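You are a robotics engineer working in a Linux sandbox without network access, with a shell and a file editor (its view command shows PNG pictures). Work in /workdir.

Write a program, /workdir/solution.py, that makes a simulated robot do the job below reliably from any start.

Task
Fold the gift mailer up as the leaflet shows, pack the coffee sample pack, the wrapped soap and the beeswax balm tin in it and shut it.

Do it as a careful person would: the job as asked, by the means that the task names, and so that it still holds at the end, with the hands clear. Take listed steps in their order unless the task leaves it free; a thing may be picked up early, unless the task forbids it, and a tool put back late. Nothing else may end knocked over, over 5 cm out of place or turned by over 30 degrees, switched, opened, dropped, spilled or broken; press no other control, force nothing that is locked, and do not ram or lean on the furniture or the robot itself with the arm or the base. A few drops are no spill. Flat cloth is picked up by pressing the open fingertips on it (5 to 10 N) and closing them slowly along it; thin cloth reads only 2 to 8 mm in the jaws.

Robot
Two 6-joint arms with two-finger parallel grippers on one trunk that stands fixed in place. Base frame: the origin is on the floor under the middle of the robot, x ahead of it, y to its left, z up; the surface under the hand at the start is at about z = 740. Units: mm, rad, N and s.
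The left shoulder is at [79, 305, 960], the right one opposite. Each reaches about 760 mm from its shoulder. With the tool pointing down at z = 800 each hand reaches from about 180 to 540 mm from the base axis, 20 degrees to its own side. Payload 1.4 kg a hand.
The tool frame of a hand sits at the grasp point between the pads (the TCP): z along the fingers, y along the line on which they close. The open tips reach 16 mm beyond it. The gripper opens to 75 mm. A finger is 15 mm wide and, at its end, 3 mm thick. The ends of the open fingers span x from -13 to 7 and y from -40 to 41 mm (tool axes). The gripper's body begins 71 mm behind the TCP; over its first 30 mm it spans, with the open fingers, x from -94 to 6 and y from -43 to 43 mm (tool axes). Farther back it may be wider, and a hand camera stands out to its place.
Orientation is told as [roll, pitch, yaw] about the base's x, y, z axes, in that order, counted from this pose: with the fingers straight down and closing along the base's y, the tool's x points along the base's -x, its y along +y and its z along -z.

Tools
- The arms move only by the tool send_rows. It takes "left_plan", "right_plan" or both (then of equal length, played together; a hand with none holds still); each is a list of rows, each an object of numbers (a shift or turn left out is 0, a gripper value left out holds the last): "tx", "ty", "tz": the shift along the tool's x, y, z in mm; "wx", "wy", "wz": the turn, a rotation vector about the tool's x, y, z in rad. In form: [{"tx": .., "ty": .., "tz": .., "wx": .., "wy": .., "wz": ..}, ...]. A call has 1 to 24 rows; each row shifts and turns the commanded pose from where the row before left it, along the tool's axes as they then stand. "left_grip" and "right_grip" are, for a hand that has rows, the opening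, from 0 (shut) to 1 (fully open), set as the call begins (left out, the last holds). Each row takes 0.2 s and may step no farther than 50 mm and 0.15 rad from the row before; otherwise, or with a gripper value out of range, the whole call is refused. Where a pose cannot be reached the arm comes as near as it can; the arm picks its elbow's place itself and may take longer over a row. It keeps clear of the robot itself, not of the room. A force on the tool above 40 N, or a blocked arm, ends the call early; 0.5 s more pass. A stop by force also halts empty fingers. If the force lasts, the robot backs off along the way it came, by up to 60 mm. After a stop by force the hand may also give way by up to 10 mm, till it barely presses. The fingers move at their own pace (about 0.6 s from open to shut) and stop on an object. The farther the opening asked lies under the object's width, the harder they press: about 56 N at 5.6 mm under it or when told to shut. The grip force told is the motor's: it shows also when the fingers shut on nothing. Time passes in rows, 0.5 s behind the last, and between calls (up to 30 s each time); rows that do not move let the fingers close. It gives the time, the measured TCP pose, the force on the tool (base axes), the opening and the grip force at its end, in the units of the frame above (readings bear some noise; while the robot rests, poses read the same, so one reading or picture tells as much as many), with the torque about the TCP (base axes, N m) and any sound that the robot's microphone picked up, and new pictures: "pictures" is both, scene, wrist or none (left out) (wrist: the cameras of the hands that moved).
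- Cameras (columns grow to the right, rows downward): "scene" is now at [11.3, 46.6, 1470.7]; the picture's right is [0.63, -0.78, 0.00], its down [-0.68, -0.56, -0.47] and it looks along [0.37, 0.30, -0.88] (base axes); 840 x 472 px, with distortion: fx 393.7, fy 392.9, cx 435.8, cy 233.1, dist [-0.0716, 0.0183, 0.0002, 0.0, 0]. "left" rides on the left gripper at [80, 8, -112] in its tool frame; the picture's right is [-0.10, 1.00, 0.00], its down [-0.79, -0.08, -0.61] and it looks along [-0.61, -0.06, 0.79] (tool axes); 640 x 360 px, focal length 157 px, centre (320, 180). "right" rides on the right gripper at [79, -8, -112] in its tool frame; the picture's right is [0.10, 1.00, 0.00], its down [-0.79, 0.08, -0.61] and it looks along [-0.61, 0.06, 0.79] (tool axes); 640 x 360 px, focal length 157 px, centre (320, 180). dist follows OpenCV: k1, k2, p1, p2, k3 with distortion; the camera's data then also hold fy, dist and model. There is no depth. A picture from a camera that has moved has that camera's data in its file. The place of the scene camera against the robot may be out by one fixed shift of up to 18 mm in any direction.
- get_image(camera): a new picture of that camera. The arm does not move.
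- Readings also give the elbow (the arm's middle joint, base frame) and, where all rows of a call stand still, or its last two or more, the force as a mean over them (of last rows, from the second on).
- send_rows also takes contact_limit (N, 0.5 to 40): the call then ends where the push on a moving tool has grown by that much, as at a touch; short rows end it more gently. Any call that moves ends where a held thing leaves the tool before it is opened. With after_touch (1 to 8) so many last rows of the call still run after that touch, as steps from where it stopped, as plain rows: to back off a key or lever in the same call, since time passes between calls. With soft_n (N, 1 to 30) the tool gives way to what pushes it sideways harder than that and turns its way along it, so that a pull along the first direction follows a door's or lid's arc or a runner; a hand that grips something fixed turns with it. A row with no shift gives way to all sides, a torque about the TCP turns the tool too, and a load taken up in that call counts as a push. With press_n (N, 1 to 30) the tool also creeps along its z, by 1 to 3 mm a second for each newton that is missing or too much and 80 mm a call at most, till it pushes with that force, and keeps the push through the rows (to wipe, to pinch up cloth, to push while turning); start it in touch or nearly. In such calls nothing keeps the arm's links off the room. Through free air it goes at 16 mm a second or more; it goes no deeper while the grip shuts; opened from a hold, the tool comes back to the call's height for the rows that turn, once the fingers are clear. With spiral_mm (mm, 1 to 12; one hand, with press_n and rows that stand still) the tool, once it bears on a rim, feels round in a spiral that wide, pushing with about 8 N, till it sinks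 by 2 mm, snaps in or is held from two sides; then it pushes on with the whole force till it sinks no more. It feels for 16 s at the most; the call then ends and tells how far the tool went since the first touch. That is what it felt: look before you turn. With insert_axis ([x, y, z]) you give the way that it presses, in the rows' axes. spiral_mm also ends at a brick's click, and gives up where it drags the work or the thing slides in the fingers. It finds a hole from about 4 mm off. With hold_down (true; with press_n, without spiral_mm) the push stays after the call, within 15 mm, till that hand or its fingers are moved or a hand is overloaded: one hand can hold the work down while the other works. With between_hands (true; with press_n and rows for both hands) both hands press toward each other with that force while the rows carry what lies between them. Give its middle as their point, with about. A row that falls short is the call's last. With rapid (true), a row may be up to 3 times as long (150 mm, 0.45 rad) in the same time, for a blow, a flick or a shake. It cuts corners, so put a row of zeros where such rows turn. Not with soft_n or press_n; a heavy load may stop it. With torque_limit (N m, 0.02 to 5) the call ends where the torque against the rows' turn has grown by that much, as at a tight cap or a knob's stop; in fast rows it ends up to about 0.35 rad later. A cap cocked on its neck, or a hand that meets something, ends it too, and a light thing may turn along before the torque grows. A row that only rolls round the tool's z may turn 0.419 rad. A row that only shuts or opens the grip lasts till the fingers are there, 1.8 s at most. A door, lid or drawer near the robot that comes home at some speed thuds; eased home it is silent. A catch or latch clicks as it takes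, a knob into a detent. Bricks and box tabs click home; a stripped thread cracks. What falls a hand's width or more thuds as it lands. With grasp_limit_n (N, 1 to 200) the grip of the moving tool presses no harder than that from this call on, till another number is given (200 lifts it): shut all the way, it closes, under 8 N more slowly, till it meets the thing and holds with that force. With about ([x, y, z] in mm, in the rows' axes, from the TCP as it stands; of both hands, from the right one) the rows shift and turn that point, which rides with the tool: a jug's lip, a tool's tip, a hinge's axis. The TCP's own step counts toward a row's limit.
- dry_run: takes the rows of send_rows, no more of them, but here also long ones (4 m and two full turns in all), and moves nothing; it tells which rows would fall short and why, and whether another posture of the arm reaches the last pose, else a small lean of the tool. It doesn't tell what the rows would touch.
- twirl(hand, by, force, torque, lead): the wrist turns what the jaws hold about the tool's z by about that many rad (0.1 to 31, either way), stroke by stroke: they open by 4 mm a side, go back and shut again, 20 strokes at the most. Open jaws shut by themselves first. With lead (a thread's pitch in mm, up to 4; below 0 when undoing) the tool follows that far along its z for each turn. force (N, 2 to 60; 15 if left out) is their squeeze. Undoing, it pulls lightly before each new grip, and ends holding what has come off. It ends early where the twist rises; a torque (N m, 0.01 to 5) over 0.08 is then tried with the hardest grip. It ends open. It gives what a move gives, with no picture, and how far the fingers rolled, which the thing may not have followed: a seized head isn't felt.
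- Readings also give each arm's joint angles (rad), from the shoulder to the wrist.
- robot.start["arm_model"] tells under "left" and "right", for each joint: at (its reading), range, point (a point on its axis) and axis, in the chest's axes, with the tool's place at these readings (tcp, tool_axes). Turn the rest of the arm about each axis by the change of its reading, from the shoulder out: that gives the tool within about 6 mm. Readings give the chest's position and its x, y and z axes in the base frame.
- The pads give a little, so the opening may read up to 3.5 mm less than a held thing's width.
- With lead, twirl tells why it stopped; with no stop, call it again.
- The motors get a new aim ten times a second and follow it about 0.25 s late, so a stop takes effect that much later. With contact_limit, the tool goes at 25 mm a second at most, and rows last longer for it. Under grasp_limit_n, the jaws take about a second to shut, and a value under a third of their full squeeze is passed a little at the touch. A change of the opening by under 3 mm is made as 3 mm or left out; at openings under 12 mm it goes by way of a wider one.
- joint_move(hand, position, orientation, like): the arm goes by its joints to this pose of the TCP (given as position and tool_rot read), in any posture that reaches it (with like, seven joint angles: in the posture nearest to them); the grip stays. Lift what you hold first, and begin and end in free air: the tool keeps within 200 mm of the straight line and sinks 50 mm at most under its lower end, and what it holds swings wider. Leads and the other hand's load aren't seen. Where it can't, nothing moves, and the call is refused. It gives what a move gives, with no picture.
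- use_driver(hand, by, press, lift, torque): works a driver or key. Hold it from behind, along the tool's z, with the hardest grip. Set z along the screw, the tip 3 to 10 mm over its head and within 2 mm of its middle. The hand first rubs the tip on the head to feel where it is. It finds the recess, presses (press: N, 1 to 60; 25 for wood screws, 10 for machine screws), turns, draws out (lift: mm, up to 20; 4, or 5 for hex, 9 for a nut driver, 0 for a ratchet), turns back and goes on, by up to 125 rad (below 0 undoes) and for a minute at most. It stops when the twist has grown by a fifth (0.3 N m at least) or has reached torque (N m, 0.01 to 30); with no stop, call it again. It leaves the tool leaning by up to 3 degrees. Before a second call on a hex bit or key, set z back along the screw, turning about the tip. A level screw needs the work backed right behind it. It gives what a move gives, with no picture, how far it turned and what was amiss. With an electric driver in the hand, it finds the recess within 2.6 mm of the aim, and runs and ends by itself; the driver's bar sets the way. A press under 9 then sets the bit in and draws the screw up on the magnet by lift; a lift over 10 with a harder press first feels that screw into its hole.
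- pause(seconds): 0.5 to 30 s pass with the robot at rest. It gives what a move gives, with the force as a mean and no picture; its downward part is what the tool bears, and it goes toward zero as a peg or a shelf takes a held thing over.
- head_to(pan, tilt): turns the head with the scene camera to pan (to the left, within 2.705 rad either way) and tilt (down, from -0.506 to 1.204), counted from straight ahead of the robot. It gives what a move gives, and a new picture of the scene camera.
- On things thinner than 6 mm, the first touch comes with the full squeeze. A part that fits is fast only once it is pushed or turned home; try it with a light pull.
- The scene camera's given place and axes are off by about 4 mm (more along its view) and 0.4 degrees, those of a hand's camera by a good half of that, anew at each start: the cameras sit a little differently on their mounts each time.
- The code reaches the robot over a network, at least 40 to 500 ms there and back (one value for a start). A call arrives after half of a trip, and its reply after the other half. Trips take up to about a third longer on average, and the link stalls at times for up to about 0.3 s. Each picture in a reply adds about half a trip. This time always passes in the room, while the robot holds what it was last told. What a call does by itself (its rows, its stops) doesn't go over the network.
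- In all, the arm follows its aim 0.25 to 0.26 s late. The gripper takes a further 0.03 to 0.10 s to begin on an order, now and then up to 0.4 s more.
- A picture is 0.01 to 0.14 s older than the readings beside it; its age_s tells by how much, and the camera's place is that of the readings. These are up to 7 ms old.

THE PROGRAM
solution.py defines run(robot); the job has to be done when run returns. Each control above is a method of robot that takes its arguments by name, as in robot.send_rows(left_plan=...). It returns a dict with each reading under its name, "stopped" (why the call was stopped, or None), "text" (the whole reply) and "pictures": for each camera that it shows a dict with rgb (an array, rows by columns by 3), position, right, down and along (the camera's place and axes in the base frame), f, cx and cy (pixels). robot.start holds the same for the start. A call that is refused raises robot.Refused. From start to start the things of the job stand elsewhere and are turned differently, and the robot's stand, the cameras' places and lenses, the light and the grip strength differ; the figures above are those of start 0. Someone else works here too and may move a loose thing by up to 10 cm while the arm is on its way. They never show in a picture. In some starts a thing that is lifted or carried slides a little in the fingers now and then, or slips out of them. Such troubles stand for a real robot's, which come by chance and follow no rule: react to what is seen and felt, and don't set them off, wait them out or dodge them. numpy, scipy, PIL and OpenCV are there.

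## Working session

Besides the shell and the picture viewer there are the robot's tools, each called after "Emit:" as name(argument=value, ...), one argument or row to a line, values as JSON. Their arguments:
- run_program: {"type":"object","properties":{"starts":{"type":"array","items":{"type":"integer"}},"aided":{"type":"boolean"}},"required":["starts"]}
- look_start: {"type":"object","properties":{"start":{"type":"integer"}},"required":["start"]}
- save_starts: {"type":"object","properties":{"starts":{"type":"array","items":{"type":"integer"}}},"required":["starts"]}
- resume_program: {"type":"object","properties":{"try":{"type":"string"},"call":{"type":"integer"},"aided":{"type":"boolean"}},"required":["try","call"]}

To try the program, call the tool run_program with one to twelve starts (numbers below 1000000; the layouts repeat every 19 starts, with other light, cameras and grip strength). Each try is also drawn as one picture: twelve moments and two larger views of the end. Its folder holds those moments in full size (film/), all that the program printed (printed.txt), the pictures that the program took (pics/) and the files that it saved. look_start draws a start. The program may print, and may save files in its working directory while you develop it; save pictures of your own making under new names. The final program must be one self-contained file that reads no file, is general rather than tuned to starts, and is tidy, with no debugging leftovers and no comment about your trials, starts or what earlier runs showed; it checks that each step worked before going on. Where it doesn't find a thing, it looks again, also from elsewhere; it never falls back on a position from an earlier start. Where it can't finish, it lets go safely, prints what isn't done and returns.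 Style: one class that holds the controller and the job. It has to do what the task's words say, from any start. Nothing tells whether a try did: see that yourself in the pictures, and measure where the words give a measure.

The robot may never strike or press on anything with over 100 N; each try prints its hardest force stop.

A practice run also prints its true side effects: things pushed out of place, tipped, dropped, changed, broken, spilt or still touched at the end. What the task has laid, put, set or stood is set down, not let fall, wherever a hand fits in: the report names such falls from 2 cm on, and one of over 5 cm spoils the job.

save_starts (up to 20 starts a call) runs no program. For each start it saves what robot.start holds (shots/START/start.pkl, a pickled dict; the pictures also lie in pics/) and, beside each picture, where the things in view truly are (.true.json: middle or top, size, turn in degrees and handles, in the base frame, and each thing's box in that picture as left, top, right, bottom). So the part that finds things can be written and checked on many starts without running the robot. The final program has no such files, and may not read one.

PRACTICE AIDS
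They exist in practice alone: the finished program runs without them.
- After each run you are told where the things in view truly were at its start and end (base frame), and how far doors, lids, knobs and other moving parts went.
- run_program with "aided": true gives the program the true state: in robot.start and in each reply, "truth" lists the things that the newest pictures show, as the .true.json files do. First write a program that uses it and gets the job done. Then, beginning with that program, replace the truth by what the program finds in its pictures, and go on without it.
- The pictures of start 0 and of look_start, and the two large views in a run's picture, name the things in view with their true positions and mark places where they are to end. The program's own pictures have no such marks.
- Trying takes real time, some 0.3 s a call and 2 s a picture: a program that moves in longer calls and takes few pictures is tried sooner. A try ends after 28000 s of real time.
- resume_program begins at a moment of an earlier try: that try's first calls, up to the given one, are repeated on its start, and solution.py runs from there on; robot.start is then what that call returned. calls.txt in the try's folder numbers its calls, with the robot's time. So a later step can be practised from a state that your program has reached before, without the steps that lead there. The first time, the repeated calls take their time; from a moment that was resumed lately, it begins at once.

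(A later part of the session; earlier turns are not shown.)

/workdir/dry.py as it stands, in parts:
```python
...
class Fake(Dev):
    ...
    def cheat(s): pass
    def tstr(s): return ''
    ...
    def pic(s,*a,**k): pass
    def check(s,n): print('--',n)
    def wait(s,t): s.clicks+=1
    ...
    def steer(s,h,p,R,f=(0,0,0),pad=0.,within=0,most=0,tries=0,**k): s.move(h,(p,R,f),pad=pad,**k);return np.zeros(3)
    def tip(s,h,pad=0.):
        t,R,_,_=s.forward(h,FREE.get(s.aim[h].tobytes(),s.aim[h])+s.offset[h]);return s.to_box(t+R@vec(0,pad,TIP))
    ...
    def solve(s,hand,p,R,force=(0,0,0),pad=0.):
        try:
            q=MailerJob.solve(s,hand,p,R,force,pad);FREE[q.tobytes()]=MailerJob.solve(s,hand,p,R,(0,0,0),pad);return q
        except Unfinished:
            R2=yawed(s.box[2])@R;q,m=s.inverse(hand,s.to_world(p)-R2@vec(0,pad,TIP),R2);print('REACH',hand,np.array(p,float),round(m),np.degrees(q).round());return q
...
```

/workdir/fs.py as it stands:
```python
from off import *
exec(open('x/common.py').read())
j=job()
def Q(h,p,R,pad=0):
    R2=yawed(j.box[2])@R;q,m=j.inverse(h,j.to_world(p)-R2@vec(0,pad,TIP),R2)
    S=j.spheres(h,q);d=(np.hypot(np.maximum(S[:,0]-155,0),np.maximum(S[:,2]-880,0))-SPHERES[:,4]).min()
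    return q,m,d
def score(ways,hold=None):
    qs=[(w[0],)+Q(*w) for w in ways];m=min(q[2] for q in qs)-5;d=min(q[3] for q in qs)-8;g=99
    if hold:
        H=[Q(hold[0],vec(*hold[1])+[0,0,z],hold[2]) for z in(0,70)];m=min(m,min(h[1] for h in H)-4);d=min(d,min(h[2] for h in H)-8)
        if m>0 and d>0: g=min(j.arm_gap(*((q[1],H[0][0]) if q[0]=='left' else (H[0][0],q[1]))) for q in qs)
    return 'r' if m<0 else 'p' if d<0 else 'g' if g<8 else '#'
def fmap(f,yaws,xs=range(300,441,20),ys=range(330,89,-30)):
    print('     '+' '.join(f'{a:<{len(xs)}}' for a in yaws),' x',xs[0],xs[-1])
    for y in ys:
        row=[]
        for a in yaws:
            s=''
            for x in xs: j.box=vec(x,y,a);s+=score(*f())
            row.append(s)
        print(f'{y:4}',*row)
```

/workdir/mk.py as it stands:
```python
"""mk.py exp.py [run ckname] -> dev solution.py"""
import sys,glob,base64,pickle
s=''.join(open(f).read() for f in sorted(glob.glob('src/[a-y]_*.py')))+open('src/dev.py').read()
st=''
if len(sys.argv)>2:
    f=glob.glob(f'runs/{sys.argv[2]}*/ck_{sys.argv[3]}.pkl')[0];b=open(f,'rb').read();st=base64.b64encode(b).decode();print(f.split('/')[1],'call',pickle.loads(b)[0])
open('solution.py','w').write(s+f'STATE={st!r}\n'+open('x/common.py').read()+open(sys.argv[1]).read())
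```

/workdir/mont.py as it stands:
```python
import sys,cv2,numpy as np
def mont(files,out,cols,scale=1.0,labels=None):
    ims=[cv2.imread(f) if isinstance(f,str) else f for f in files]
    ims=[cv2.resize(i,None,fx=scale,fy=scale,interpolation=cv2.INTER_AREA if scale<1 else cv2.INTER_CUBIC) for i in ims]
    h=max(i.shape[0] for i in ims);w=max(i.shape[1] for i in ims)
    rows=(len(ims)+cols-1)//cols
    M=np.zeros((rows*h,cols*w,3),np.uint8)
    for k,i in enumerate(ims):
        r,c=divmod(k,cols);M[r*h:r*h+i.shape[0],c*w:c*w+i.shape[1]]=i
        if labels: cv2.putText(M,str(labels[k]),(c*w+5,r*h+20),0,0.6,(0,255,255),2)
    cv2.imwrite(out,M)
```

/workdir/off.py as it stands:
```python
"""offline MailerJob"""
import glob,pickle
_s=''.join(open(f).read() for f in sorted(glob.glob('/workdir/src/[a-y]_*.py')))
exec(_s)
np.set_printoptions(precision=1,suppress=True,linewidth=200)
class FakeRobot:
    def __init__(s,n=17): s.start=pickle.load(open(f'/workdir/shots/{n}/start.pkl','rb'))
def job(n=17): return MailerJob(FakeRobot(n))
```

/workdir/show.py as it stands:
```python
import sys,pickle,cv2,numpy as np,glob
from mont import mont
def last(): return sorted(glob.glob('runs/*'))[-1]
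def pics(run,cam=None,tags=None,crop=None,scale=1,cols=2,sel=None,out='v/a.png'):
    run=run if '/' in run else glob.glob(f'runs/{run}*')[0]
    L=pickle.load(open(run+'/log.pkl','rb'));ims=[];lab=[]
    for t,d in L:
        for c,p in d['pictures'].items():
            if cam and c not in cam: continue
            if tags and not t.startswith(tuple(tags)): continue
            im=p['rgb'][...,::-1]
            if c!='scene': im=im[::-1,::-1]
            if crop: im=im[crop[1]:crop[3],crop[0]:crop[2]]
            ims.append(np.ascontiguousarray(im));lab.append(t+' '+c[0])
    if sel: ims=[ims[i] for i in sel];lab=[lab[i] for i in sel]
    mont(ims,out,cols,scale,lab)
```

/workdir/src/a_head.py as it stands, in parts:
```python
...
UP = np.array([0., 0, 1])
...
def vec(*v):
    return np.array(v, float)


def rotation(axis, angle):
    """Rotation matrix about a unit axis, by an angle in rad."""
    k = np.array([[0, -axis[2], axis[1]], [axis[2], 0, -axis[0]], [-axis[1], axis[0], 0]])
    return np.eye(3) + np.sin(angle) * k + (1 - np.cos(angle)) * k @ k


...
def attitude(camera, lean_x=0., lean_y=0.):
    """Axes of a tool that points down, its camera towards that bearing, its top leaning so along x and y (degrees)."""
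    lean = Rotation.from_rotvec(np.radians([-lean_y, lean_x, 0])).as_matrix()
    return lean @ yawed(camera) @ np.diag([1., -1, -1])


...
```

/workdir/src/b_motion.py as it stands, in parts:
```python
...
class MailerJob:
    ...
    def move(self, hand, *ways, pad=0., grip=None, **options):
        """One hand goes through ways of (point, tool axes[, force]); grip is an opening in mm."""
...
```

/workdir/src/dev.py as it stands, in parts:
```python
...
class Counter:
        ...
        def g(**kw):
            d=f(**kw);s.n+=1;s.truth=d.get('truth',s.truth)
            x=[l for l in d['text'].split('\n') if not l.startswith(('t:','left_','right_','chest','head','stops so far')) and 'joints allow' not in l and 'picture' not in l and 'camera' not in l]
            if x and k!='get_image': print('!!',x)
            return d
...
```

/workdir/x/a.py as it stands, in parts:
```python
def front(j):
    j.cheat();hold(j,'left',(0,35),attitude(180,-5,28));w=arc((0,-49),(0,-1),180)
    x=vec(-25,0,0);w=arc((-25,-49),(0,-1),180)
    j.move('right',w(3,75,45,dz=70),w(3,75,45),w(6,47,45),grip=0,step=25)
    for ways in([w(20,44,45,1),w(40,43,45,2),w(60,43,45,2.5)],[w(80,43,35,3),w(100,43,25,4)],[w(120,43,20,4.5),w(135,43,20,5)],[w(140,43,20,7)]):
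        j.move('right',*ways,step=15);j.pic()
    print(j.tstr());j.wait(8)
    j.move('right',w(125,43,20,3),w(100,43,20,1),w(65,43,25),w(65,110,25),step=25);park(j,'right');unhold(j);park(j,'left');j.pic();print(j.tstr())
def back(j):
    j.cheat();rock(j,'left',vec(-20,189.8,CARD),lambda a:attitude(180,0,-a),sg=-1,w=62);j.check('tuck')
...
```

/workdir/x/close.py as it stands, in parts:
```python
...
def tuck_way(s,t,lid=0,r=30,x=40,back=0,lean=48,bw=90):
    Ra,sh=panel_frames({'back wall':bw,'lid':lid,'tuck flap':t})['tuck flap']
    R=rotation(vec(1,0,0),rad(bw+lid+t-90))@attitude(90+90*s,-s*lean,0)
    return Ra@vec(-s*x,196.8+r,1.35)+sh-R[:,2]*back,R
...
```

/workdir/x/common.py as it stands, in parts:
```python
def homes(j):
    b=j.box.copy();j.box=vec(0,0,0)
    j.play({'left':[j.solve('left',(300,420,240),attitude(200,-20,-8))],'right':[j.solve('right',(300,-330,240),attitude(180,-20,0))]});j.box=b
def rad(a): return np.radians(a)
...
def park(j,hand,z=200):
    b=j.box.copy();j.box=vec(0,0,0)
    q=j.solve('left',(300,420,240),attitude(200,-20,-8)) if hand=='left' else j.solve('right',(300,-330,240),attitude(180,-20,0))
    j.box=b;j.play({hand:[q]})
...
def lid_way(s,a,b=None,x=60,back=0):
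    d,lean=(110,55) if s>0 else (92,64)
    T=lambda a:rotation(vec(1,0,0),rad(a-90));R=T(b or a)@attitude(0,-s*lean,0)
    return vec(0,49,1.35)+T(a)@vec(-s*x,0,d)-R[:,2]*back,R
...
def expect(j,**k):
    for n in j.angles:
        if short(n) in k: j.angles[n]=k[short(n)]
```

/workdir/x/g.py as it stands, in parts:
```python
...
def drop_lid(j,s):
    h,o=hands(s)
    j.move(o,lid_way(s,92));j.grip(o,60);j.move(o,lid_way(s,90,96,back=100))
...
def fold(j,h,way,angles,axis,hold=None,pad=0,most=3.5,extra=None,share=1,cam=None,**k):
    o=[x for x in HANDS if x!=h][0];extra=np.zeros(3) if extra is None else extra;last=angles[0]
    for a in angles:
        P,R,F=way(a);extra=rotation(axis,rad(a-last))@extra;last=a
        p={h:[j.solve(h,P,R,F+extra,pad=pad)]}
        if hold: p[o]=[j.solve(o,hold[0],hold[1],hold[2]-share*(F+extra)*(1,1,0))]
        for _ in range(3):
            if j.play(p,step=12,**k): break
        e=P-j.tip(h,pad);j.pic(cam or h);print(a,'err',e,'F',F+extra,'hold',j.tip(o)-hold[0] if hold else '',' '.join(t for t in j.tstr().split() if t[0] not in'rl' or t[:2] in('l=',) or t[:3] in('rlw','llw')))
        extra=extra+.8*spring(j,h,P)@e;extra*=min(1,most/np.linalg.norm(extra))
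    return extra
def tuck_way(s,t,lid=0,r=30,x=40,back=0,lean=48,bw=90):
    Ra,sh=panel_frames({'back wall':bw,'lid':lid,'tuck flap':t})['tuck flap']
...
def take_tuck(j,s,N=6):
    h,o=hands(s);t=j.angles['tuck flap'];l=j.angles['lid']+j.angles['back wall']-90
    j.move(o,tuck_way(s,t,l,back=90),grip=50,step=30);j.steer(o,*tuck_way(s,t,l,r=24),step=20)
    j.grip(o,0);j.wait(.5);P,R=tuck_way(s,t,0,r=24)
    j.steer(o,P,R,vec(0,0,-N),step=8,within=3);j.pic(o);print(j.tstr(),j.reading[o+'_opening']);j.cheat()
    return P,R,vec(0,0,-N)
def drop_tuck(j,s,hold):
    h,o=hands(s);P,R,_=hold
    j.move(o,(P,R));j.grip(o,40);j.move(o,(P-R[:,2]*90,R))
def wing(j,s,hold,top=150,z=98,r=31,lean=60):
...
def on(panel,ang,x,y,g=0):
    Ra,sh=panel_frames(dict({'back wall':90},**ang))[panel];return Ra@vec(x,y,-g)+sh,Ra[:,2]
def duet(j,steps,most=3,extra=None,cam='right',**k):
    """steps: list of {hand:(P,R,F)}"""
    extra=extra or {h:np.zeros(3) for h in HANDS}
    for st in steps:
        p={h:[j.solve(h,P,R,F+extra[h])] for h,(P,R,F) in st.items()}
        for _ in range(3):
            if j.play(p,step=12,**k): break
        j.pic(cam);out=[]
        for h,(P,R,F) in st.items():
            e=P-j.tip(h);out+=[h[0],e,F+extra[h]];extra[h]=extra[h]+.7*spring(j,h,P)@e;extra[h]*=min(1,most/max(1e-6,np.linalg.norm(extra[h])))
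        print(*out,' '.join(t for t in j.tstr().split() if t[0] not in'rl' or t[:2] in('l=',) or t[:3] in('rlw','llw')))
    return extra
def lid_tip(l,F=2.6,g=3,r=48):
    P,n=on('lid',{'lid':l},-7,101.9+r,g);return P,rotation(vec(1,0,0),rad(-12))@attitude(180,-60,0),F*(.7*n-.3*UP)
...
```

```bash
cd /workdir && head -60 runs/073*/printed.txt | cut -c1-170
```

```text
 steer [108.5  62.   98. ] err [ 0.6 -0.6  0.3]
8 err [0.2 4.6 3.5] F [-0.2 -1.6  0. ] hold [-1.6  0.  -4.3] box 398,110,-79 bw=91 l=2 tf=25 rlw=10
20 err [-0.3 -0.2  2.9] F [-0.4 -1.2  0.4] hold [-2.2  0.4 -4.2] box 398,110,-79 bw=91 l=2 tf=25 rlw=11
35 err [-2.2 -4.9 -1.2] F [-0.6 -1.5  1. ] hold [-1.5  0.2 -4.4] box 397,110,-79 bw=91 l=2 tf=25 rlw=15
50 err [-2.3 -4.9 -1.6] F [-1.5 -1.8  0.8] hold [-1.1 -0.4 -4.3] box 397,110,-79 bw=91 l=2 tf=25 rlw=28
65 err [-0.1 -0.5 -1.2] F [-2.7 -1.7  0.6] hold [-0.3 -0.8 -4.4] box 397,110,-80 bw=91 l=2 tf=25 rlw=56
80 err [2.3 1.  0.1] F [-3.3 -0.9  0.3] hold [ 0.  -1.2 -4.2] box 397,110,-80 bw=91 l=2 tf=25 rlw=79
95 err [ 2.4  3.  -0.2] F [-3.  -0.2  0.6] hold [-0.2 -0.9 -4.4] box 398,110,-79 bw=91 l=2 tf=25 rlw=96
110 err [ 1.3 -2.2 -5.9] F [-2.7  0.8  0.6] hold [-0.  -1.2 -4.4] box 398,110,-79 bw=91 l=2 tf=25 rlw=115
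125 err [-2.3 -1.2  2.9] F [-2.8  1.7 -0.4] hold [ 0.  -1.2 -4.5] box 398,110,-79 bw=91 l=2 tf=25 rlw=123
138 err [ 0.6 -0.8  0.1] F [-2.6  2.2  0.1] hold [-0.1 -1.9 -4.6] box 398,110,-79 bw=91 l=2 tf=25 rlw=141
150 err [-0.9 -3.1 -1.4] F [-1.8  2.4  0.3] hold [-0.1 -1.6 -4.8] box 399,109,-78 bw=91 l=2 tf=25 rlw=154
150 err [-0.4 -2.6 -1.5] F [-1.8  2.   0.4] hold [-0.4 -1.3 -4.6] box 399,109,-78 bw=91 l=2 tf=25 rlw=154
box 399,109,-78 bw=91 tf=25 low=90 lwt=82 liw=98 rlw=91 row=90 rwt=84 riw=95
 steer [ 20.   44.  186.4] err [-1.   0.1  0.9]
30 err [-1.1 -0.1  3.4] F [ 0.  -1.2 -0.7] hold [-1.6  0.8 -4.4] box 398,110,-78 fw=90 bw=91 l=2 tf=29 rlw=91
42 err [-0.8 -1.   2.5] F [ 0.1 -2.  -1.2] hold [-2.4  0.1 -4.6] box 398,110,-79 fw=90 bw=91 l=2 tf=36 rlw=91
55 err [-0.9 -2.7  0.1] F [ 0.3 -2.4 -1.7] hold [-2.5 -0.  -4.5] box 398,110,-79 fw=90 bw=91 l=3 tf=43 rlw=91
68 err [-1.1 -6.  -4.2] F [ 0.3 -2.4 -2.3] hold [-2.4 -0.1 -4.7] box 398,110,-79 fw=90 bw=91 l=3 tf=47 rlw=91
80 err [-0.5 -5.8 -8.1] F [ 0.  -2.2 -3.4] hold [-2.1 -0.3 -4.6] box 398,110,-79 fw=90 bw=91 l=3 tf=54 rlw=91
92 err [ 1.1  0.4 -0.8] F [-0.8 -1.3 -5.1] hold [-1.5 -1.4 -4.9] box 398,110,-79 bw=91 l=3 tf=88 rlw=91
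104 err [-10.9  20.4  30.9] F [-0.6 -0.1 -5.5] hold [-1.3 -1.1 -4.7] box 398,110,-79 fw=90 l=3 tf=52 rlw=91
116 err [-5.5 -3.  13.3] F [-2.6  3.2 -3.5] hold [ 0.  -3.5 -4.8] box 397,109,-79 bw=91 l=2 tf=43 rlw=91
116 err [-2.6 -1.7  8.1] F [-1.   0.9 -0.6] hold [-0.6 -2.3 -5. ] box 397,109,-79 bw=91 l=2 tf=43 rlw=91
box 398,109,-78 fw=90 bw=91 tf=39 low=90 lwt=82 liw=98 rlw=91 rwt=84 riw=95
checkpoint creased 423 box 398,109,-78 fw=90 bw=91 tf=39 low=90 lwt=82 liw=98 rlw=91 rwt=84 riw=95
 steer [ 40.   30.7 167.3] err [ 0.2 -0.1 -0.1]
 steer [ 40.   33.8 167.7] err [-1.6  2.8  2.9]
box 398,109,-78 fw=90 bw=91 tf=37 lfe=89 low=90 lwt=82 liw=98 rlw=91 rwt=84 2.2
 steer [-108.5   62.    98. ] err [0.2 0.1 0.5]
8 err [0.1 2.4 1.6] F [ 0.2 -1.6  0. ] hold [ 2.9 -0.  -2.4] box 398,109,-78 bw=90 tf=39 llw=12 rlw=91
20 err [-0.2 -0.1  1.5] F [ 0.4 -1.4  0.3] hold [ 1.8 -0.8 -2.5] box 397,109,-78 bw=90 tf=39 llw=17 rlw=91
35 err [ 2.2 -2.4  0.8] F [ 0.5 -1.7  0.9] hold [ 2.  -1.  -2.7] box 396,109,-77 bw=90 tf=39 llw=21 rlw=91
50 err [ 2.3 -2.9  0.1] F [ 1.6 -1.7  0.9] hold [ 0.7 -1.5 -2.6] box 396,109,-77 bw=90 tf=40 llw=36 rlw=91
65 err [ 0.8 -1.5  0.5] F [ 3.  -1.3  0.6] hold [-1.1 -2.6 -2.1] box 396,109,-77 bw=90 tf=40 llw=60 rlw=91
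80 err [-1.7  3.4 -0.2] F [ 3.6 -0.7  0.7] hold [-1.4 -2.8 -2.2] box 396,109,-77 fw=90 bw=90 tf=40 llw=87 rlw=91
95 err [-1.3 -0.3 -1.1] F [3.2 0.5 0.8] hold [-1.4 -3.  -2.4] box 396,109,-77 fw=90 bw=90 tf=40 llw=102 rlw=91
110 err [-1.2 -2.8 -3.5] F [2.8 1.3 0.7] hold [-1.7 -2.9 -2.7] box 396,109,-77 fw=90 bw=90 tf=40 llw=121 rlw=91
125 err [ 0.5 -2.1  2.3] F [2.7 1.9 0. ] hold [-1.8 -3.2 -2.8] box 396,109,-77 fw=90 bw=90 tf=40 llw=133 rlw=91
138 err [-0.9 -2.8 -2.8] F [1.5 1.7 1.1] hold [-1.1 -2.7 -2.8] box 396,109,-77 fw=90 bw=90 tf=40 llw=150 rlw=91
150 err [-0.9 -3.5 -3.6] F [0.8 1.6 0.9] hold [-0.9 -2.3 -3.1] box 396,109,-77 fw=90 bw=90 tf=40 llw=161 rlw=91
150 err [-0.2 -3.1 -3.5] F [0.4 1.1 0.7] hold [-0.7 -2.1 -3. ] box 396,109,-77 fw=90 bw=90 tf=40 llw=161 rlw=91
box 396,109,-77 tf=40 lfe=89 llw=95 low=90 lwt=82 liw=98 rlw=91 row=90 rwt=84 riw=95
checkpoint wings 474 box 396,109,-77 bw=90 tf=40 llw=95 low=90 lwt=82 liw=98 rlw=91 row=90 rwt=84 riw=95
 steer [  7.   53.3 171. ] err [-0.4 -0.9  1.2]
r [-3.  -2.4  6.3] [ 0.   0.  -1.5] box 396,109,-77 bw=90 l=3 tf=42 llw=95 rlw=91
r [-2.  -0.3  5.2] [ 0.1 -1.1 -1.7] box 384,108,-79 bw=91 l=8 tf=42 llw=95 rlw=91
r [ 0.3 -2.6 -0.4] [ 0.3 -1.1 -1. ] box 368,105,-81 bw=92 l=9 tf=42 llw=94 rlw=91
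r [  2.1  -7.5 -10.6] [ 0.5 -1.1 -0.6] box 361,104,-84 bw=92 l=13 tf=42 llw=94 rlw=90
r [  6.7  -6.3 -17.8] [ 0.2 -1.3 -1.6] box 361,104,-84 fw=90 bw=92 l=22 tf=42 llw=94 rlw=90
 steer [-7.  27.5 99.8] err [-0.5  0.3  1.1]
l [2.7 1.9 4. ] [ 0.  -0.3 -0.4] box 361,104,-84 fw=90 bw=92 l=22 tf=42 llw=94 rlw=90
l [3.7 5.  6.7] [ 0.3 -0.9 -1.3] box 361,104,-84 fw=90 bw=92 l=24 tf=42 llw=94 rlw=90
l [2.7 7.9 7.5] [ 0.6 -0.7 -1. ] r [  3.7 -14.2 -18.9] [0. 0. 0.] box 338,104,-81 fw=90 bw=92 l=23 tf=42 llw=94 rlw=90
l [1.9 2.9 5.2] [ 0.3 -0.2 -0.1] r [  7.3 -10.6 -19.3] [-1.1 -0.1 -2.2] box 338,104,-81 fw=90 bw=92 l=27 tf=42 llw=94 rlw=90
l [1.9 3.5 5.6] [ 0.  -0.3 -0.1] r [  6.  -10.3 -18.3] [-0.9 -0.  -2.3] box 338,104,-81 fw=90 bw=92 l=28 tf=42 llw=94 rlw=90
checkpoint ready 503 box 338,104,-81 fw=90 bw=92 l=28 tf=42 llw=94 low=90 lwt=82 liw=98 rlw=90 rwt=84 riw=95
l [0.9 4.1 4.9] [-0.2 -0.3  0.3] r [ 14.7  -0.7 -20.2] [-0.8  0.4 -2.9] box 363,108,-83 fw=90 bw=91 l=57 tf=43 llw=94 rlw=90
l [1.2 3.1 4.2] [-0.6 -0.1  0.8] r [-3.1 -0.2  3.4] [-0.2  1.9 -3.2] box 383,110,-81 fw=90 bw=91 l=73 tf=43 llw=94 rlw=90
l [1.2 3.2 4.2] [-0.7 -0.2  0.8] r [-6.1 -5.   2.1] [-0.6  2.6 -3.1] box 395,112,-79 fw=90 bw=91 l=76 tf=43 llw=94 rlw=90
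```

```bash
cd /workdir && cat > t6.py <<'EOF'
from fs import *
exec(open('x/close.py').read())
for box in((398,110,-78),(398,110,-90),(380,130,-65),(360,130,-50)):
 j.box=vec(*box)
 for h,s,cam in(('right',-1,0),('left',1,180)):
    for lean in (70,80,90,100):
      o=[]
      for t,l in((25,0),(50,0),(75,0),(100,0),(120,0),(63,30),(63,55)):
        P,_=tuck_way(s,t,l,r=24,x=55);R=rotation(vec(1,0,0),rad(l+t))@attitude(cam,-s*lean,0)
        q,m,d=Q(h,P,R);o.append(f'{m:4.0f}/{d:<4.0f}')
      print(box,h[0],lean,*o,np.degrees(q).round())
EOF
python t6.py
```

```text
(398, 110, -78) r 70   28/220    34/168    16/113   -10/101   -24/118   -15/55    -41/43   [  36.   77.  128. -129.   42. -106.]
(398, 110, -78) r 80   18/224    21/173    15/136    -4/129   -14/142   -10/83    -32/67   [  31.   72.  128. -120.   28. -109.]
(398, 110, -78) r 90   10/206    11/180    11/162     7/159    -2/167    -3/113   -14/92   [  28.   66.  127. -102.   16. -118.]
(398, 110, -78) r 100  -32/223   -41/204   -38/204   -26/215   -62/203     1/145   -42/126  [  26.   53.  122.  -42.    7. -160.]
(398, 110, -78) l 70   23/181    19/105    -7/32    -47/4     -62/23    -60/-43   -83/-45  [   5.   97.  148. -171.   36. -103.]
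(398, 110, -78) l 80   11/163    13/99     -6/44    -38/28    -53/43    -49/-19   -75/-34  [  -3.   90.  149. -163.   19. -104.]
(398, 110, -78) l 90    1/109    -5/81    -14/60    -21/55    -23/63    -36/9     -52/-12  [  -7.   77.  153. -140.    5. -118.]
(398, 110, -78) l 100  -87/128   -64/124   -38/146    -8/153     6/142    -6/107     5/66   [ -9.  51. 128.  49.   7. 103.]
(398, 110, -90) r 70   41/193    36/129     8/74    -15/60    -27/75    -20/16    -42/4    [  45.   77.  133. -130.   64. -112.]
(398, 110, -90) r 80   31/175    25/129     6/92    -10/84    -18/96    -16/40    -35/24   [  40.   72.  135. -123.   49. -113.]
(398, 110, -90) r 90   17/161    10/134     3/115    -2/112    -3/119   -11/67    -23/46   [  35.   66.  135. -111.   35. -118.]
(398, 110, -90) r 100  -15/167   -14/153    -4/143    12/142   -18/149    -3/96    -11/73   [  31.   58.  134.  -90.   23. -129.]
(398, 110, -90) l 70   17/201    15/152    14/73    -42/47    -66/75    -46/-3    -89/-1   [  -6.   92.  136. -177.   15.  -79.]
(398, 110, -90) l 80   -9/201   -14/157    -4/123   -55/86    -86/103   -56/31    -60/25   [ -9.  86. 119. 148.   5. -20.]
(398, 110, -90) l 90  -40/201   -33/164   -27/162   -23/169   -23/158   -13/122    -3/80   [-11.  68. 112.  91.  11.  62.]
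(398, 110, -90) l 100  -68/199   -53/174   -39/176   -26/183   -15/170   -19/142     2/92   [-11.  63. 108.  86.  20.  75.]
(380, 130, -65) r 70   21/227    23/182    24/145    -5/134   -23/152    -9/90    -40/80   [  32.   78.  119. -128.   27.  -98.]
(380, 130, -65) r 80   10/234    11/194    12/172     1/164   -15/179    -3/120   -33/107  [  29.   75.  116. -121.   14.  -99.]
(380, 130, -65) r 90    0/236     0/207     0/197     0/194    -2/199     0/151    -5/131  [  28.   67.  116.  -93.    3. -118.]
(380, 130, -65) r 100 -139/199  -113/201   -87/197   -60/209   -39/205   -50/191    -7/150  [27. 75. 67. 95.  9. 95.]
(380, 130, -65) l 70   19/134     4/74    -32/11    -68/-45   -75/-37   -87/-48   -93/-48  [  21.  109.  152. -181.   64. -112.]
(380, 130, -65) l 80   16/102     6/54    -30/3     -57/-34   -65/-22   -77/-48   -89/-48  [   6.  104.  156. -177.   41. -112.]
(380, 130, -65) l 90   -7/55    -18/28    -32/2     -41/-11   -43/-3    -62/-45   -76/-48  [  -3.   94.  160. -164.   22. -118.]
(380, 130, -65) l 100  -76/65    -86/58    -85/48    -29/57    -60/74    -39/-24   -31/-40  [  -8.   67.  167. -112.    9. -149.]
(360, 130, -50) r 70    2/235     3/195     9/185   -10/173   -38/186    -6/131   -61/127  [  28.   87.   96. -149.   11.  -61.]
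(360, 130, -50) r 80  -53/212   -47/209   -47/203  -108/197  -123/177   -56/177   -78/144  [ 27.  95.  57. 166.   6.  14.]
(360, 130, -50) r 90 -127/176   -88/181   -73/186   -73/197   -92/176   -62/196   -49/163  [ 26.  94.  39. 137.  14.  62.]
(360, 130, -50) r 100 -142/172  -131/176  -125/178  -124/183  -128/172   -68/185   -54/169  [ 27. 102.  14. 142.  23.  74.]
(360, 130, -50) l 70    4/100    -8/64    -72/8     -89/-48   -90/-48   -93/-48   -92/-48  [  61.  108.  152. -180.  118. -122.]
(360, 130, -50) l 80   -2/73    -16/42    -78/-2    -88/-48   -87/-48  -101/-48   -95/-48  [  47.  111.  157. -183.   96. -118.]
(360, 130, -50) l 90  -25/30    -49/13    -71/-13   -77/-43   -75/-48   -99/-46   -95/-48  [  30.  112.  162. -183.   70. -118.]
(360, 130, -50) l 100  -69/-26   -72/-29   -67/-31   -56/-31   -44/-31   -87/-45   -88/-48  [  13.  105.  167. -176.   45. -122.]
```

```bash
cd /workdir && python -c "
from show import *
pics('073',['right'],crop=(220,90,420,270),scale=2.2,cols=3,sel=[14,16,17,18,19,20])"
```

```text
(no output)
```

View /workdir/v/a.png

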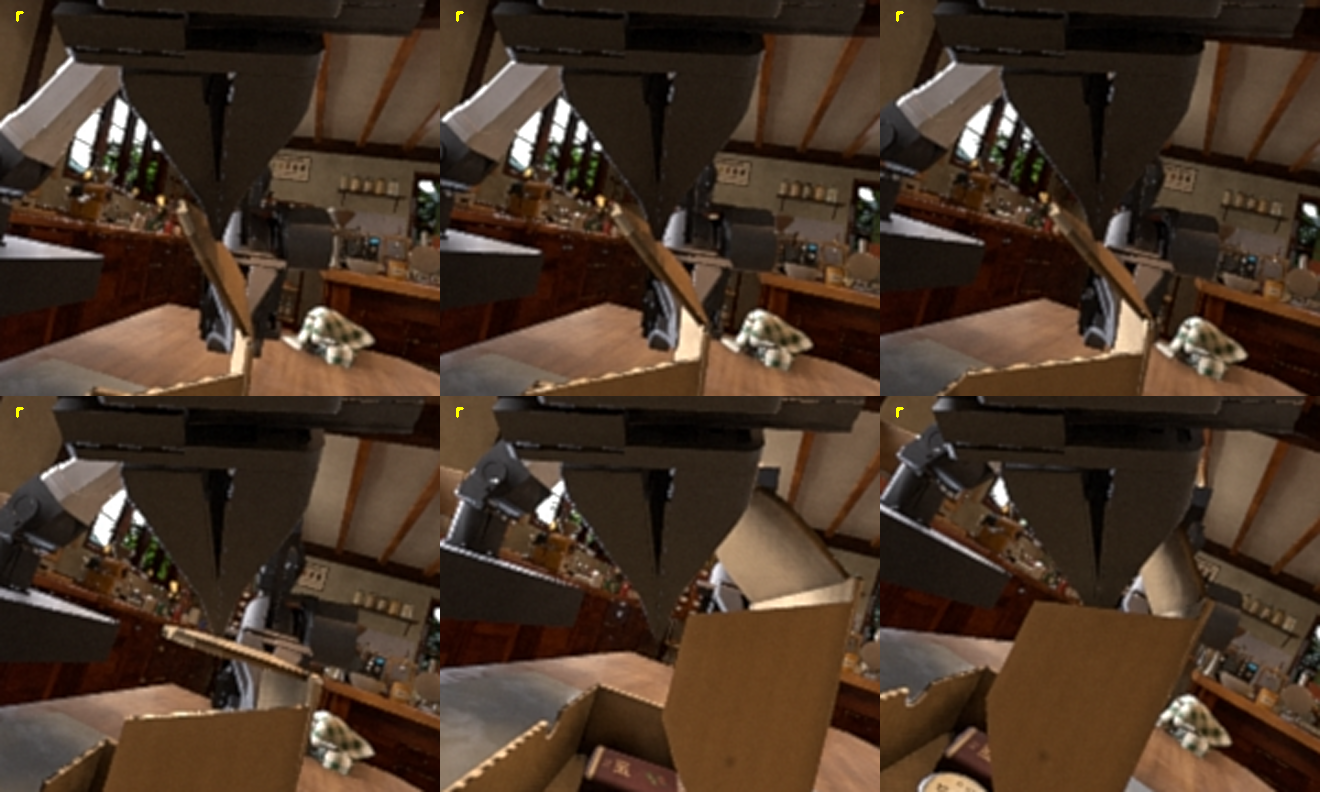

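```bash
cd /workdir && python - <<'EOF'
s=open('x/close.py').read()
s=s[:s.index('def lid_tip')]+'''def corner(l,t,phi,w,N=0,M=0,up=0,slack=0,x=10,lean=42):
    """middle between the tips when both touch the corner"""
    T=rotation(vec(1,0,0),rad(phi));C,nl=on('lid',{'lid':l},x,196.8+1.35);nt=rotation(vec(1,0,0),rad(t))@nl
    rho=(w-slack)*np.cos(rad(l-phi))/np.sin(rad(t)) if t>90 else (w-slack)*np.cos(rad(l-phi))
    front=C+rho*np.cross(nt,vec(1,0,0))
    return front+T@vec(0,w/2,4+up),T@attitude(0,lean,0),N*nt+M*nl
def crease_tuck(j,hold,top=118,w=32):
    W=lambda t,up=0,F=None:corner(2,t,4,w,min(1.5+(t-25)/10,2.8+t/50) if F is None else F,up=up,slack=5 if t<100 else 2,x=25)
    P,R,_=W(22);P=P+(0,16,4);j.move('right',(P+[80,0,5],R),(P,R),grip=w,step=25);j.steer('right',P-(0,6,0),R)
    fold(j,'right',W,[30,40,50,60,70,80,90,100,110,top,top],vec(1,0,0),hold);j.wait(3)
    j.move('right',W(95,F=2.5),W(70,F=.3),W(58,8,0),step=15);j.move('left',hold)
    P,R,_=W(58,14);j.move('right',(P,R),(P+[90,0,20],R),step=30);j.pic('right');print(j.tstr())
def shut(j,w=32):
    j.cheat();t=j.angles['tuck flap']
    P,R=vec(-15,56,30),rotation(vec(1,0,0),rad(-14))@attitude(180,-55,0)
    j.move('left',(P+[-120,25,40],R),(P+[0,14,0],R),grip=0,step=25);j.steer('left',P,R)
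    P,R,_=corner(0,t,4,w,up=14,slack=5);j.move('right',(P+[60,0,20],R),(P,R),grip=w,step=25);j.steer('right',P,R)
    j.check('ready');shut2(j)
def shut2(j,w=32):
    S=[(2,68,4,.6,0,5),(4,80,4,1.8,0,4),(7,92,4,3,0,3),(14,100,6,3.8,.5,0),(24,104,10,4,1,0),(34,107,15,4.3,1.5,0),(44,110,20,4.5,2,0),(52,112,25,4.7,2.2,0),(58,113,28,4.7,2.4,0),(63,113,30,4.7,2.4,0),(68,111,32,4.5,2.4,0),(71,108,33,4,2.4,0)]
    x=duet(j,[{'right':corner(l,t,p,w,N,M,slack=k)} for l,t,p,N,M,k in S],most=3)
    P0=j.tip('right',-w/2);print('rear tip',P0)
    def rear(l,phi,F):
        P,n=on('lid',{'lid':l},10,101.9+70,4);R=rotation(vec(1,0,0),rad(phi))@attitude(0,42,0);return P,R,F*(.5*n-.5*UP)
    j.move('right',rear(71,15,3),pad=-22,grip=44,step=8);j.pic('right');print(j.tstr())
    for l in(77,84,90): j.steer('right',*rear(l,0,3.5),pad=-22,step=8,tries=2);j.pic('right');print(j.tstr())
    j.move('right',rear(91,0,10),pad=-22,step=8);j.wait(8);j.pic('right');print(j.tstr())
    P,R,_=rear(90,0,0);j.move('right',(P,R),(P+[0,0,20],R),(P+[60,0,90],R),pad=-22,step=12);j.pic('right');print(j.tstr())
    P,R=vec(-15,56,30),rotation(vec(1,0,0),rad(-14))@attitude(180,-55,0);j.move('left',(P+[0,20,0],R),(P+[-120,25,40],R));homes(j);j.wait(10);j.pic();print(j.tstr())
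'''
open('x/close.py','w').write(s)
EOF
cat x/sides.py x/pack.py x/close.py > x/g.py; cat >> x/g.py <<'EOF'
def main(j):
    hold=(*lid_way(1,92),vec(0,0,-6));wing(j,1,hold);expect(j,rlw=88);j.check('wingR');crease_tuck(j,hold);expect(j,tf=62);j.cheat();j.check('creased')
    if j.angles['tuck flap']<52: return
    hold=take_tuck(j,-1);drop_lid(j,1);wing(j,-1,hold);expect(j,llw=88);drop_tuck(j,-1,hold);j.pic('right');j.check('wings');shut(j)
EOF
python mk.py x/g.py 069 held && python dry.py | grep -v ":finger"
```

```text
069_start17 call 365
-- wingR
-- creased
-- wings
HIT ['left'] [array([-28.,  72.,  39.])] (-1, 'lid:body', 1, np.float64(1.0))
HIT ['left'] [array([-28.,  58.,  39.])] (-1, 'left lid wing:body', 0, np.float64(1.0))
-- ready
HIT ['left'] [array([-148.,   83.,   79.])] (-1, 'left lid wing:body', 0, np.float64(0.0))
```

```bash
cd /workdir && python - <<'EOF'
s=open('x/close.py').read()
s=s.replace("""    P,R=vec(-15,56,30),rotation(vec(1,0,0),rad(-14))@attitude(180,-55,0)
    j.move('left',(P+[-120,25,40],R),(P+[0,14,0],R),grip=0,step=25);j.steer('left',P,R)
""","    park(j,'left')\n").replace("P,R=vec(-15,56,30),rotation(vec(1,0,0),rad(-14))@attitude(180,-55,0);j.move('left',(P+[0,20,0],R),(P+[-120,25,40],R));","").replace("slack=0,x=10,","slack=0,x=0,").replace("{'lid':l},10,101.9+70","{'lid':l},0,101.9+70")
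open('x/close.py','w').write(s)
s=open('x/g.py').read();m=s[s.index('def main'):]
open('x/g.py','w').write(''.join(open(f'x/{n}.py').read() for n in('sides','pack','close'))+m)
EOF
python mk.py x/g.py 069 held && python dry.py | grep -v ":finger"
```

```text
069_start17 call 365
-- wingR
-- creased
-- wings
-- ready
```

Emit:
resume_program(
  try="069_start17",
  call=365,
  aided=true,
)

```text
start 17: the program ran to its end; ended at 738 s after 62 calls; force stops 0; side effects: parcel box lid is still touched; parcel box left dust is still touched; picture: runs/074_start17/film.png
truly, at the start (base frame, mm): gift mailer middle [367.0, 133.0, 741.0], turned -81.0 degrees; coffee sample pack middle [437.0, -128.0, 756.0], turned -81.0 degrees; gift mailer inside top [371.0, 134.0, 743.0], turned -81.0 degrees; wrapped soap middle [351.0, -141.0, 756.0], turned -81.0 degrees; beeswax balm tin middle [279.0, -152.0, 756.0], turned -81.0 degrees; goods board middle [363.0, -139.0, 744.0], turned -81.0 degrees; gift mailer front wall middle [293.0, 122.0, 741.0], turned to 0.0 degrees (shut 90.0, open 0.0); gift mailer right inner wall middle [393.0, -39.0, 741.0], turned to 0.0 degrees (shut 90.0, open 0.0); gift mailer right front ear middle [310.0, 17.0, 741.0], turned to -0.0 degrees (shut 90.0, open 0.0); gift mailer right wall top middle [389.0, -10.0, 741.0], turned to -0.0 degrees (shut 90.0, open 0.0); gift mailer left front ear middle [278.0, 227.0, 741.0], turned to -0.0 degrees (shut 90.0, open 0.0); gift mailer right outer wall middle [384.0, 19.0, 741.0], turned to -0.0 degrees (shut 90.0, open 0.0); gift mailer left outer wall middle [349.0, 247.0, 741.0], turned to -0.0 degrees (shut 90.0, open 0.0); gift mailer left wall top middle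 [345.0, 276.0, 741.0], turned to -0.0 degrees (shut 90.0, open 0.0); gift mailer back wall middle [442.0, 144.0, 741.0], turned to -0.0 degrees (shut 90.0, open 0.0); gift mailer right back ear middle [456.0, 39.0, 741.0], turned to 0.0 degrees (shut 90.0, open 0.0)
truly, at the end (base frame, mm): gift mailer middle [395.0, 108.0, 741.0], turned -80.0 degrees; coffee sample pack middle [389.0, 157.0, 751.0], turned -75.0 degrees; gift mailer inside top [399.0, 109.0, 743.0], turned -80.0 degrees; wrapped soap middle [411.0, 58.0, 751.0], turned -169.0 degrees; beeswax balm tin middle [393.0, 104.0, 751.0], turned -163.0 degrees; gift mailer left lid wing middle [422.0, 211.0, 842.0], turned to 1.0 degrees (shut 90.0, open 0.0); gift mailer lid middle [440.0, 116.0, 842.0], turned to 1.5 degrees (shut 90.0, open 0.0); gift mailer left wall top middle [379.0, 192.0, 795.0], turned to 81.5 degrees (shut 90.0, open 0.0); gift mailer tuck flap middle [425.0, 114.0, 909.0], turned to 29.3 degrees (shut 90.0, open 0.0); gift mailer left inner wall middle [380.0, 188.0, 770.0], turned to 97.6 degrees (shut 90.0, open 0.0); gift mailer left outer wall middle [379.0, 195.0, 768.0], turned to 89.5 degrees (shut 90.0, open 0.0); gift mailer back wall middle [442.0, 117.0, 768.0], turned to 91.2 degrees (shut 90.0, open 0.0); gift mailer right lid wing middle [435.0, 37.0, 841.0], turned to 91.0 degrees (shut 90.0, open 0.0); gift mailer front wall middle [346.0, 99.0, 768.0], turned to 89.5 degrees (shut 90.0, open 0.0); gift mailer right wall top middle [410.0, 24.0, 795.0], turned to 84.1 degrees (shut 90.0, open 0.0); gift mailer right inner wall middle [410.0, 28.0, 770.0], turned to 95.1 degrees (shut 90.0, open 0.0)
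truly, parts that move: gift mailer front wall turns from 90 (shut) to 0 (open) degrees: 0 at the start, 0 to 89.5 on the way, 89.5 at the end; gift mailer right inner wall turns from 90 (shut) to 0 (open) degrees: 0 at the start, 0 to 95.1 on the way, 95.1 at the end; gift mailer right front ear turns from 90 (shut) to 0 (open) degrees: -0 at the start, -0 to -0 on the way, -0 at the end; gift mailer right wall top turns from 90 (shut) to 0 (open) degrees: -0 at the start, -0 to 84.1 on the way, 84.1 at the end; gift mailer left front ear turns from 90 (shut) to 0 (open) degrees: -0 at the start, -0 to -0 on the way, -0 at the end; gift mailer right outer wall turns from 90 (shut) to 0 (open) degrees: -0 at the start, -0 to 89.5 on the way, 89.5 at the end; gift mailer left outer wall turns from 90 (shut) to 0 (open) degrees: -0 at the start, -0 to 89.5 on the way, 89.5 at the end; gift mailer left wall top turns from 90 (shut) to 0 (open) degrees: -0 at the start, -0 to 81.6 on the way, 81.5 at the end
2 tf=25 rlw=22
65 err [-1.3 -1.  -2.5] F [-2.6 -1.9  0.8] hold [-0.6 -0.6 -4.1] box 397,110,-80 bw=91 l=2 tf=25 rlw=52
80 err [ 3.   1.5 -0.2] F [-3.8 -0.8  0.1] hold [-0.  -1.  -4.2] box 397,110,-79 bw=91 l=2 tf=25 rlw=83
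95 err [ 2.5  3.5 -0.4] F [-3.3  0.   0.4] hold [-0.3 -1.1 -4.4] box 397,110,-79 bw=91 l=2 tf=25 rlw=97
110 err [ 0.7 -2.9 -3.6] F [-2.9  1.2  0.3] hold [-0.  -1.2 -4.2] box 398,110,-79 bw=91 l=2 tf=25 rlw=114
125 err [-1.8 -2.7  1.9] F [-2.8  1.8 -0.1] hold [ 0.  -1.3 -4.2] box 398,110,-79 bw=91 l=2 tf=25 rlw=125
138 err [-0.1 -1.5 -1.4] F [-2.4  2.   0.3] hold [-0.1 -1.6 -4.5] box 398,110,-78 bw=91 l=2 tf=25 rlw=140
150 err [-0.8 -2.9 -1.5] F [-2.1  2.5  0.2] hold [-0.1 -2.5 -4.8] box 398,109,-78 bw=91 l=2 tf=25 rlw=156
150 err [ 0.7 -2.2 -2. ] F [-2.   2.1  0.2] hold [-0.1 -1.5 -4.8] box 398,109,-78 bw=91 l=2 tf=25 rlw=155
box 398,109,-78 bw=91 l=2 tf=25 low=90 lwt=82 liw=98 rlw=91 row=90 rwt=84 riw=95
checkpoint wingR 397 box 398,109,-78 bw=91 l=2 tf=25 low=90 lwt=82 liw=98 rlw=91 row=90 rwt=84 riw=95
 steer [ 25.   61.7 184.2] err [-0.6 -0.5 -0.6]
30 err [-1.3  0.4  2.4] F [ 0.  -1.7 -1.1] hold [-2.3  0.6 -4.3] box 398,109,-78 fw=90 bw=91 l=2 tf=33 rlw=91
40 err [-0.4  1.7  1.1] F [-0.1 -2.3 -1.7] hold [-2.3  0.3 -4.6] box 398,110,-79 fw=90 bw=91 l=2 tf=40 rlw=91
50 err [-0.7  0.2 -0.4] F [-0.1 -2.3 -2.6] hold [-2.3  0.3 -4.6] box 398,110,-79 fw=90 bw=91 l=2 tf=45 rlw=91
60 err [-0.7 -0.8 -2.5] F [-0.3 -1.8 -3.3] hold [-2.   0.1 -4.8] box 398,110,-79 fw=90 bw=91 l=2 tf=48 rlw=91
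70 err [-0.8 -0.5 -3.9] F [-0.6 -1.1 -4.2] hold [-2.   0.  -4.9] box 398,110,-79 fw=90 bw=90 l=2 tf=56 rlw=91
80 err [ 1.1 -7.1 -4.3] F [-1.1 -0.  -5.3] hold [-0.5 -1.2 -4.5] box 398,110,-79 fw=90 bw=90 l=3 tf=54 rlw=91
90 err [  2.7 -12.4  -6.7] F [-0.9  0.3 -5.8] hold [-1.  -1.4 -4.9] box 398,110,-79 fw=90 bw=91 l=3 tf=52 rlw=91
100 err [  2.1 -14.7 -11.2] F [-0.5  0.2 -6.4] hold [-1.7 -1.2 -4.9] box 398,110,-79 fw=90 bw=91 l=3 tf=52 rlw=91
110 err [  2.5 -15.5 -15.3] F [-0.6  0.5 -7.7] hold [-0.9 -1.5 -4.8] box 398,110,-79 fw=90 bw=91 l=3 tf=54 rlw=91
118 err [  2.6 -23.1 -17.1] F [-0.6  1.6 -7.8] hold [-0.7 -2.8 -5.1] box 398,110,-79 fw=90 bw=91 l=3 tf=34 rlw=91
118 err [  1.1 -25.5 -12.6] F [-0.5  1.  -7.5] hold [-0.7 -2.2 -4.6] box 397,110,-79 fw=90 bw=91 l=3 tf=30 rlw=91
box 395,108,-80 fw=90 bw=91 l=2 tf=29 low=90 lwt=82 liw=98 rlw=91 rwt=84 riw=95
checkpoint creased 427 box 395,108,-80 fw=90 bw=91 l=2 tf=29 low=90 lwt=82 liw=98 rlw=91 rwt=84 riw=95
```

```bash
cd /workdir && python - <<'EOF'
s=open('x/close.py').read()
s=s.replace('''    for st in steps:
        p={h:[j.solve(h,P,R,F+extra[h])] for h,(P,R,F) in st.items()}
''','''    for st in steps:
      for rep in range(reps):
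        p={h:[j.solve(h,P,R,F+extra[h])] for h,(P,R,F) in st.items()};worst=0
        if hold: p[hold[0]]=[j.solve(hold[0],hold[1],hold[2],hold[3]-sum(F+extra[h] for h,(P,R,F) in st.items())*(1,1,0))]
''').replace("def duet(j,steps,most=3,extra=None,cam='right',**k):","def duet(j,steps,most=3,extra=None,cam='right',reps=3,within=3.5,hold=None,**k):")
s=s.replace("e=P-j.tip(h);out+=[h[0],e,F+extra[h]];","e=P-j.tip(h);worst=max(worst,np.linalg.norm(e));out+=[h[0],e,F+extra[h]];").replace("in('rlw','llw')))\n    return extra\ndef corner","in('rlw','llw')))\n        if worst<within: break\n    return extra\ndef corner")
s=s.replace("def crease_tuck(j,hold,top=118,w=32):","def crease_tuck(j,hold,top=118,w=36):").replace("min(1.5+(t-25)/10,2.8+t/50)","min(1.5+(t-25)/10,2.9+t/45)").replace("fold(j,'right',W,[30,40,50,60,70,80,90,100,110,top,top],vec(1,0,0),hold)","duet(j,[{'right':W(t)} for t in(30,40,50,60,70,80,90,100,110,top,top)],hold=('left',*hold),within=2.5)")
s=s.replace("T@vec(0,w/2,4+up)","T@vec(0,w/2,2+up)")
open('x/close.py','w').write(s)
open('x/g.py','w').write(''.join(open(f'x/{n}.py').read() for n in('sides','pack','close'))+'''def main(j):
    hold=(*lid_way(1,92),vec(0,0,-6));j.cheat() if 0 else 0;crease_tuck(j,hold);expect(j,tf=62);j.cheat();j.check('creased')
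    if j.angles['tuck flap']<52: return
    hold=take_tuck(j,-1);drop_lid(j,1);wing(j,-1,hold);expect(j,llw=88);drop_tuck(j,-1,hold);j.pic('right');j.check('wings');shut(j)
''')
EOF
sed -n '/^def duet/,/^def corner/p' x/close.py; python mk.py x/g.py 074 wingR && python dry.py | grep -v ":finger"
```

```text
def duet(j,steps,most=3,extra=None,cam='right',reps=3,within=3.5,hold=None,**k):
    """steps: list of {hand:(P,R,F)}"""
    extra=extra or {h:np.zeros(3) for h in HANDS}
    for st in steps:
      for rep in range(reps):
        p={h:[j.solve(h,P,R,F+extra[h])] for h,(P,R,F) in st.items()};worst=0
        if hold: p[hold[0]]=[j.solve(hold[0],hold[1],hold[2],hold[3]-sum(F+extra[h] for h,(P,R,F) in st.items())*(1,1,0))]
        for _ in range(3):
            if j.play(p,step=12,**k): break
        j.pic(cam);out=[]
        for h,(P,R,F) in st.items():
            e=P-j.tip(h);worst=max(worst,np.linalg.norm(e));out+=[h[0],e,F+extra[h]];extra[h]=extra[h]+.7*spring(j,h,P)@e;extra[h]*=min(1,most/max(1e-6,np.linalg.norm(extra[h])))
        print(*out,' '.join(t for t in j.tstr().split() if t[0] not in'rl' or t[:2] in('l=',) or t[:3] in('rlw','llw')))
        if worst<within: break
    return extra
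def corner(l,t,phi,w,N=0,M=0,up=0,slack=0,x=0,lean=42):
074_start17 call 397
-- creased
-- wings
-- ready
```

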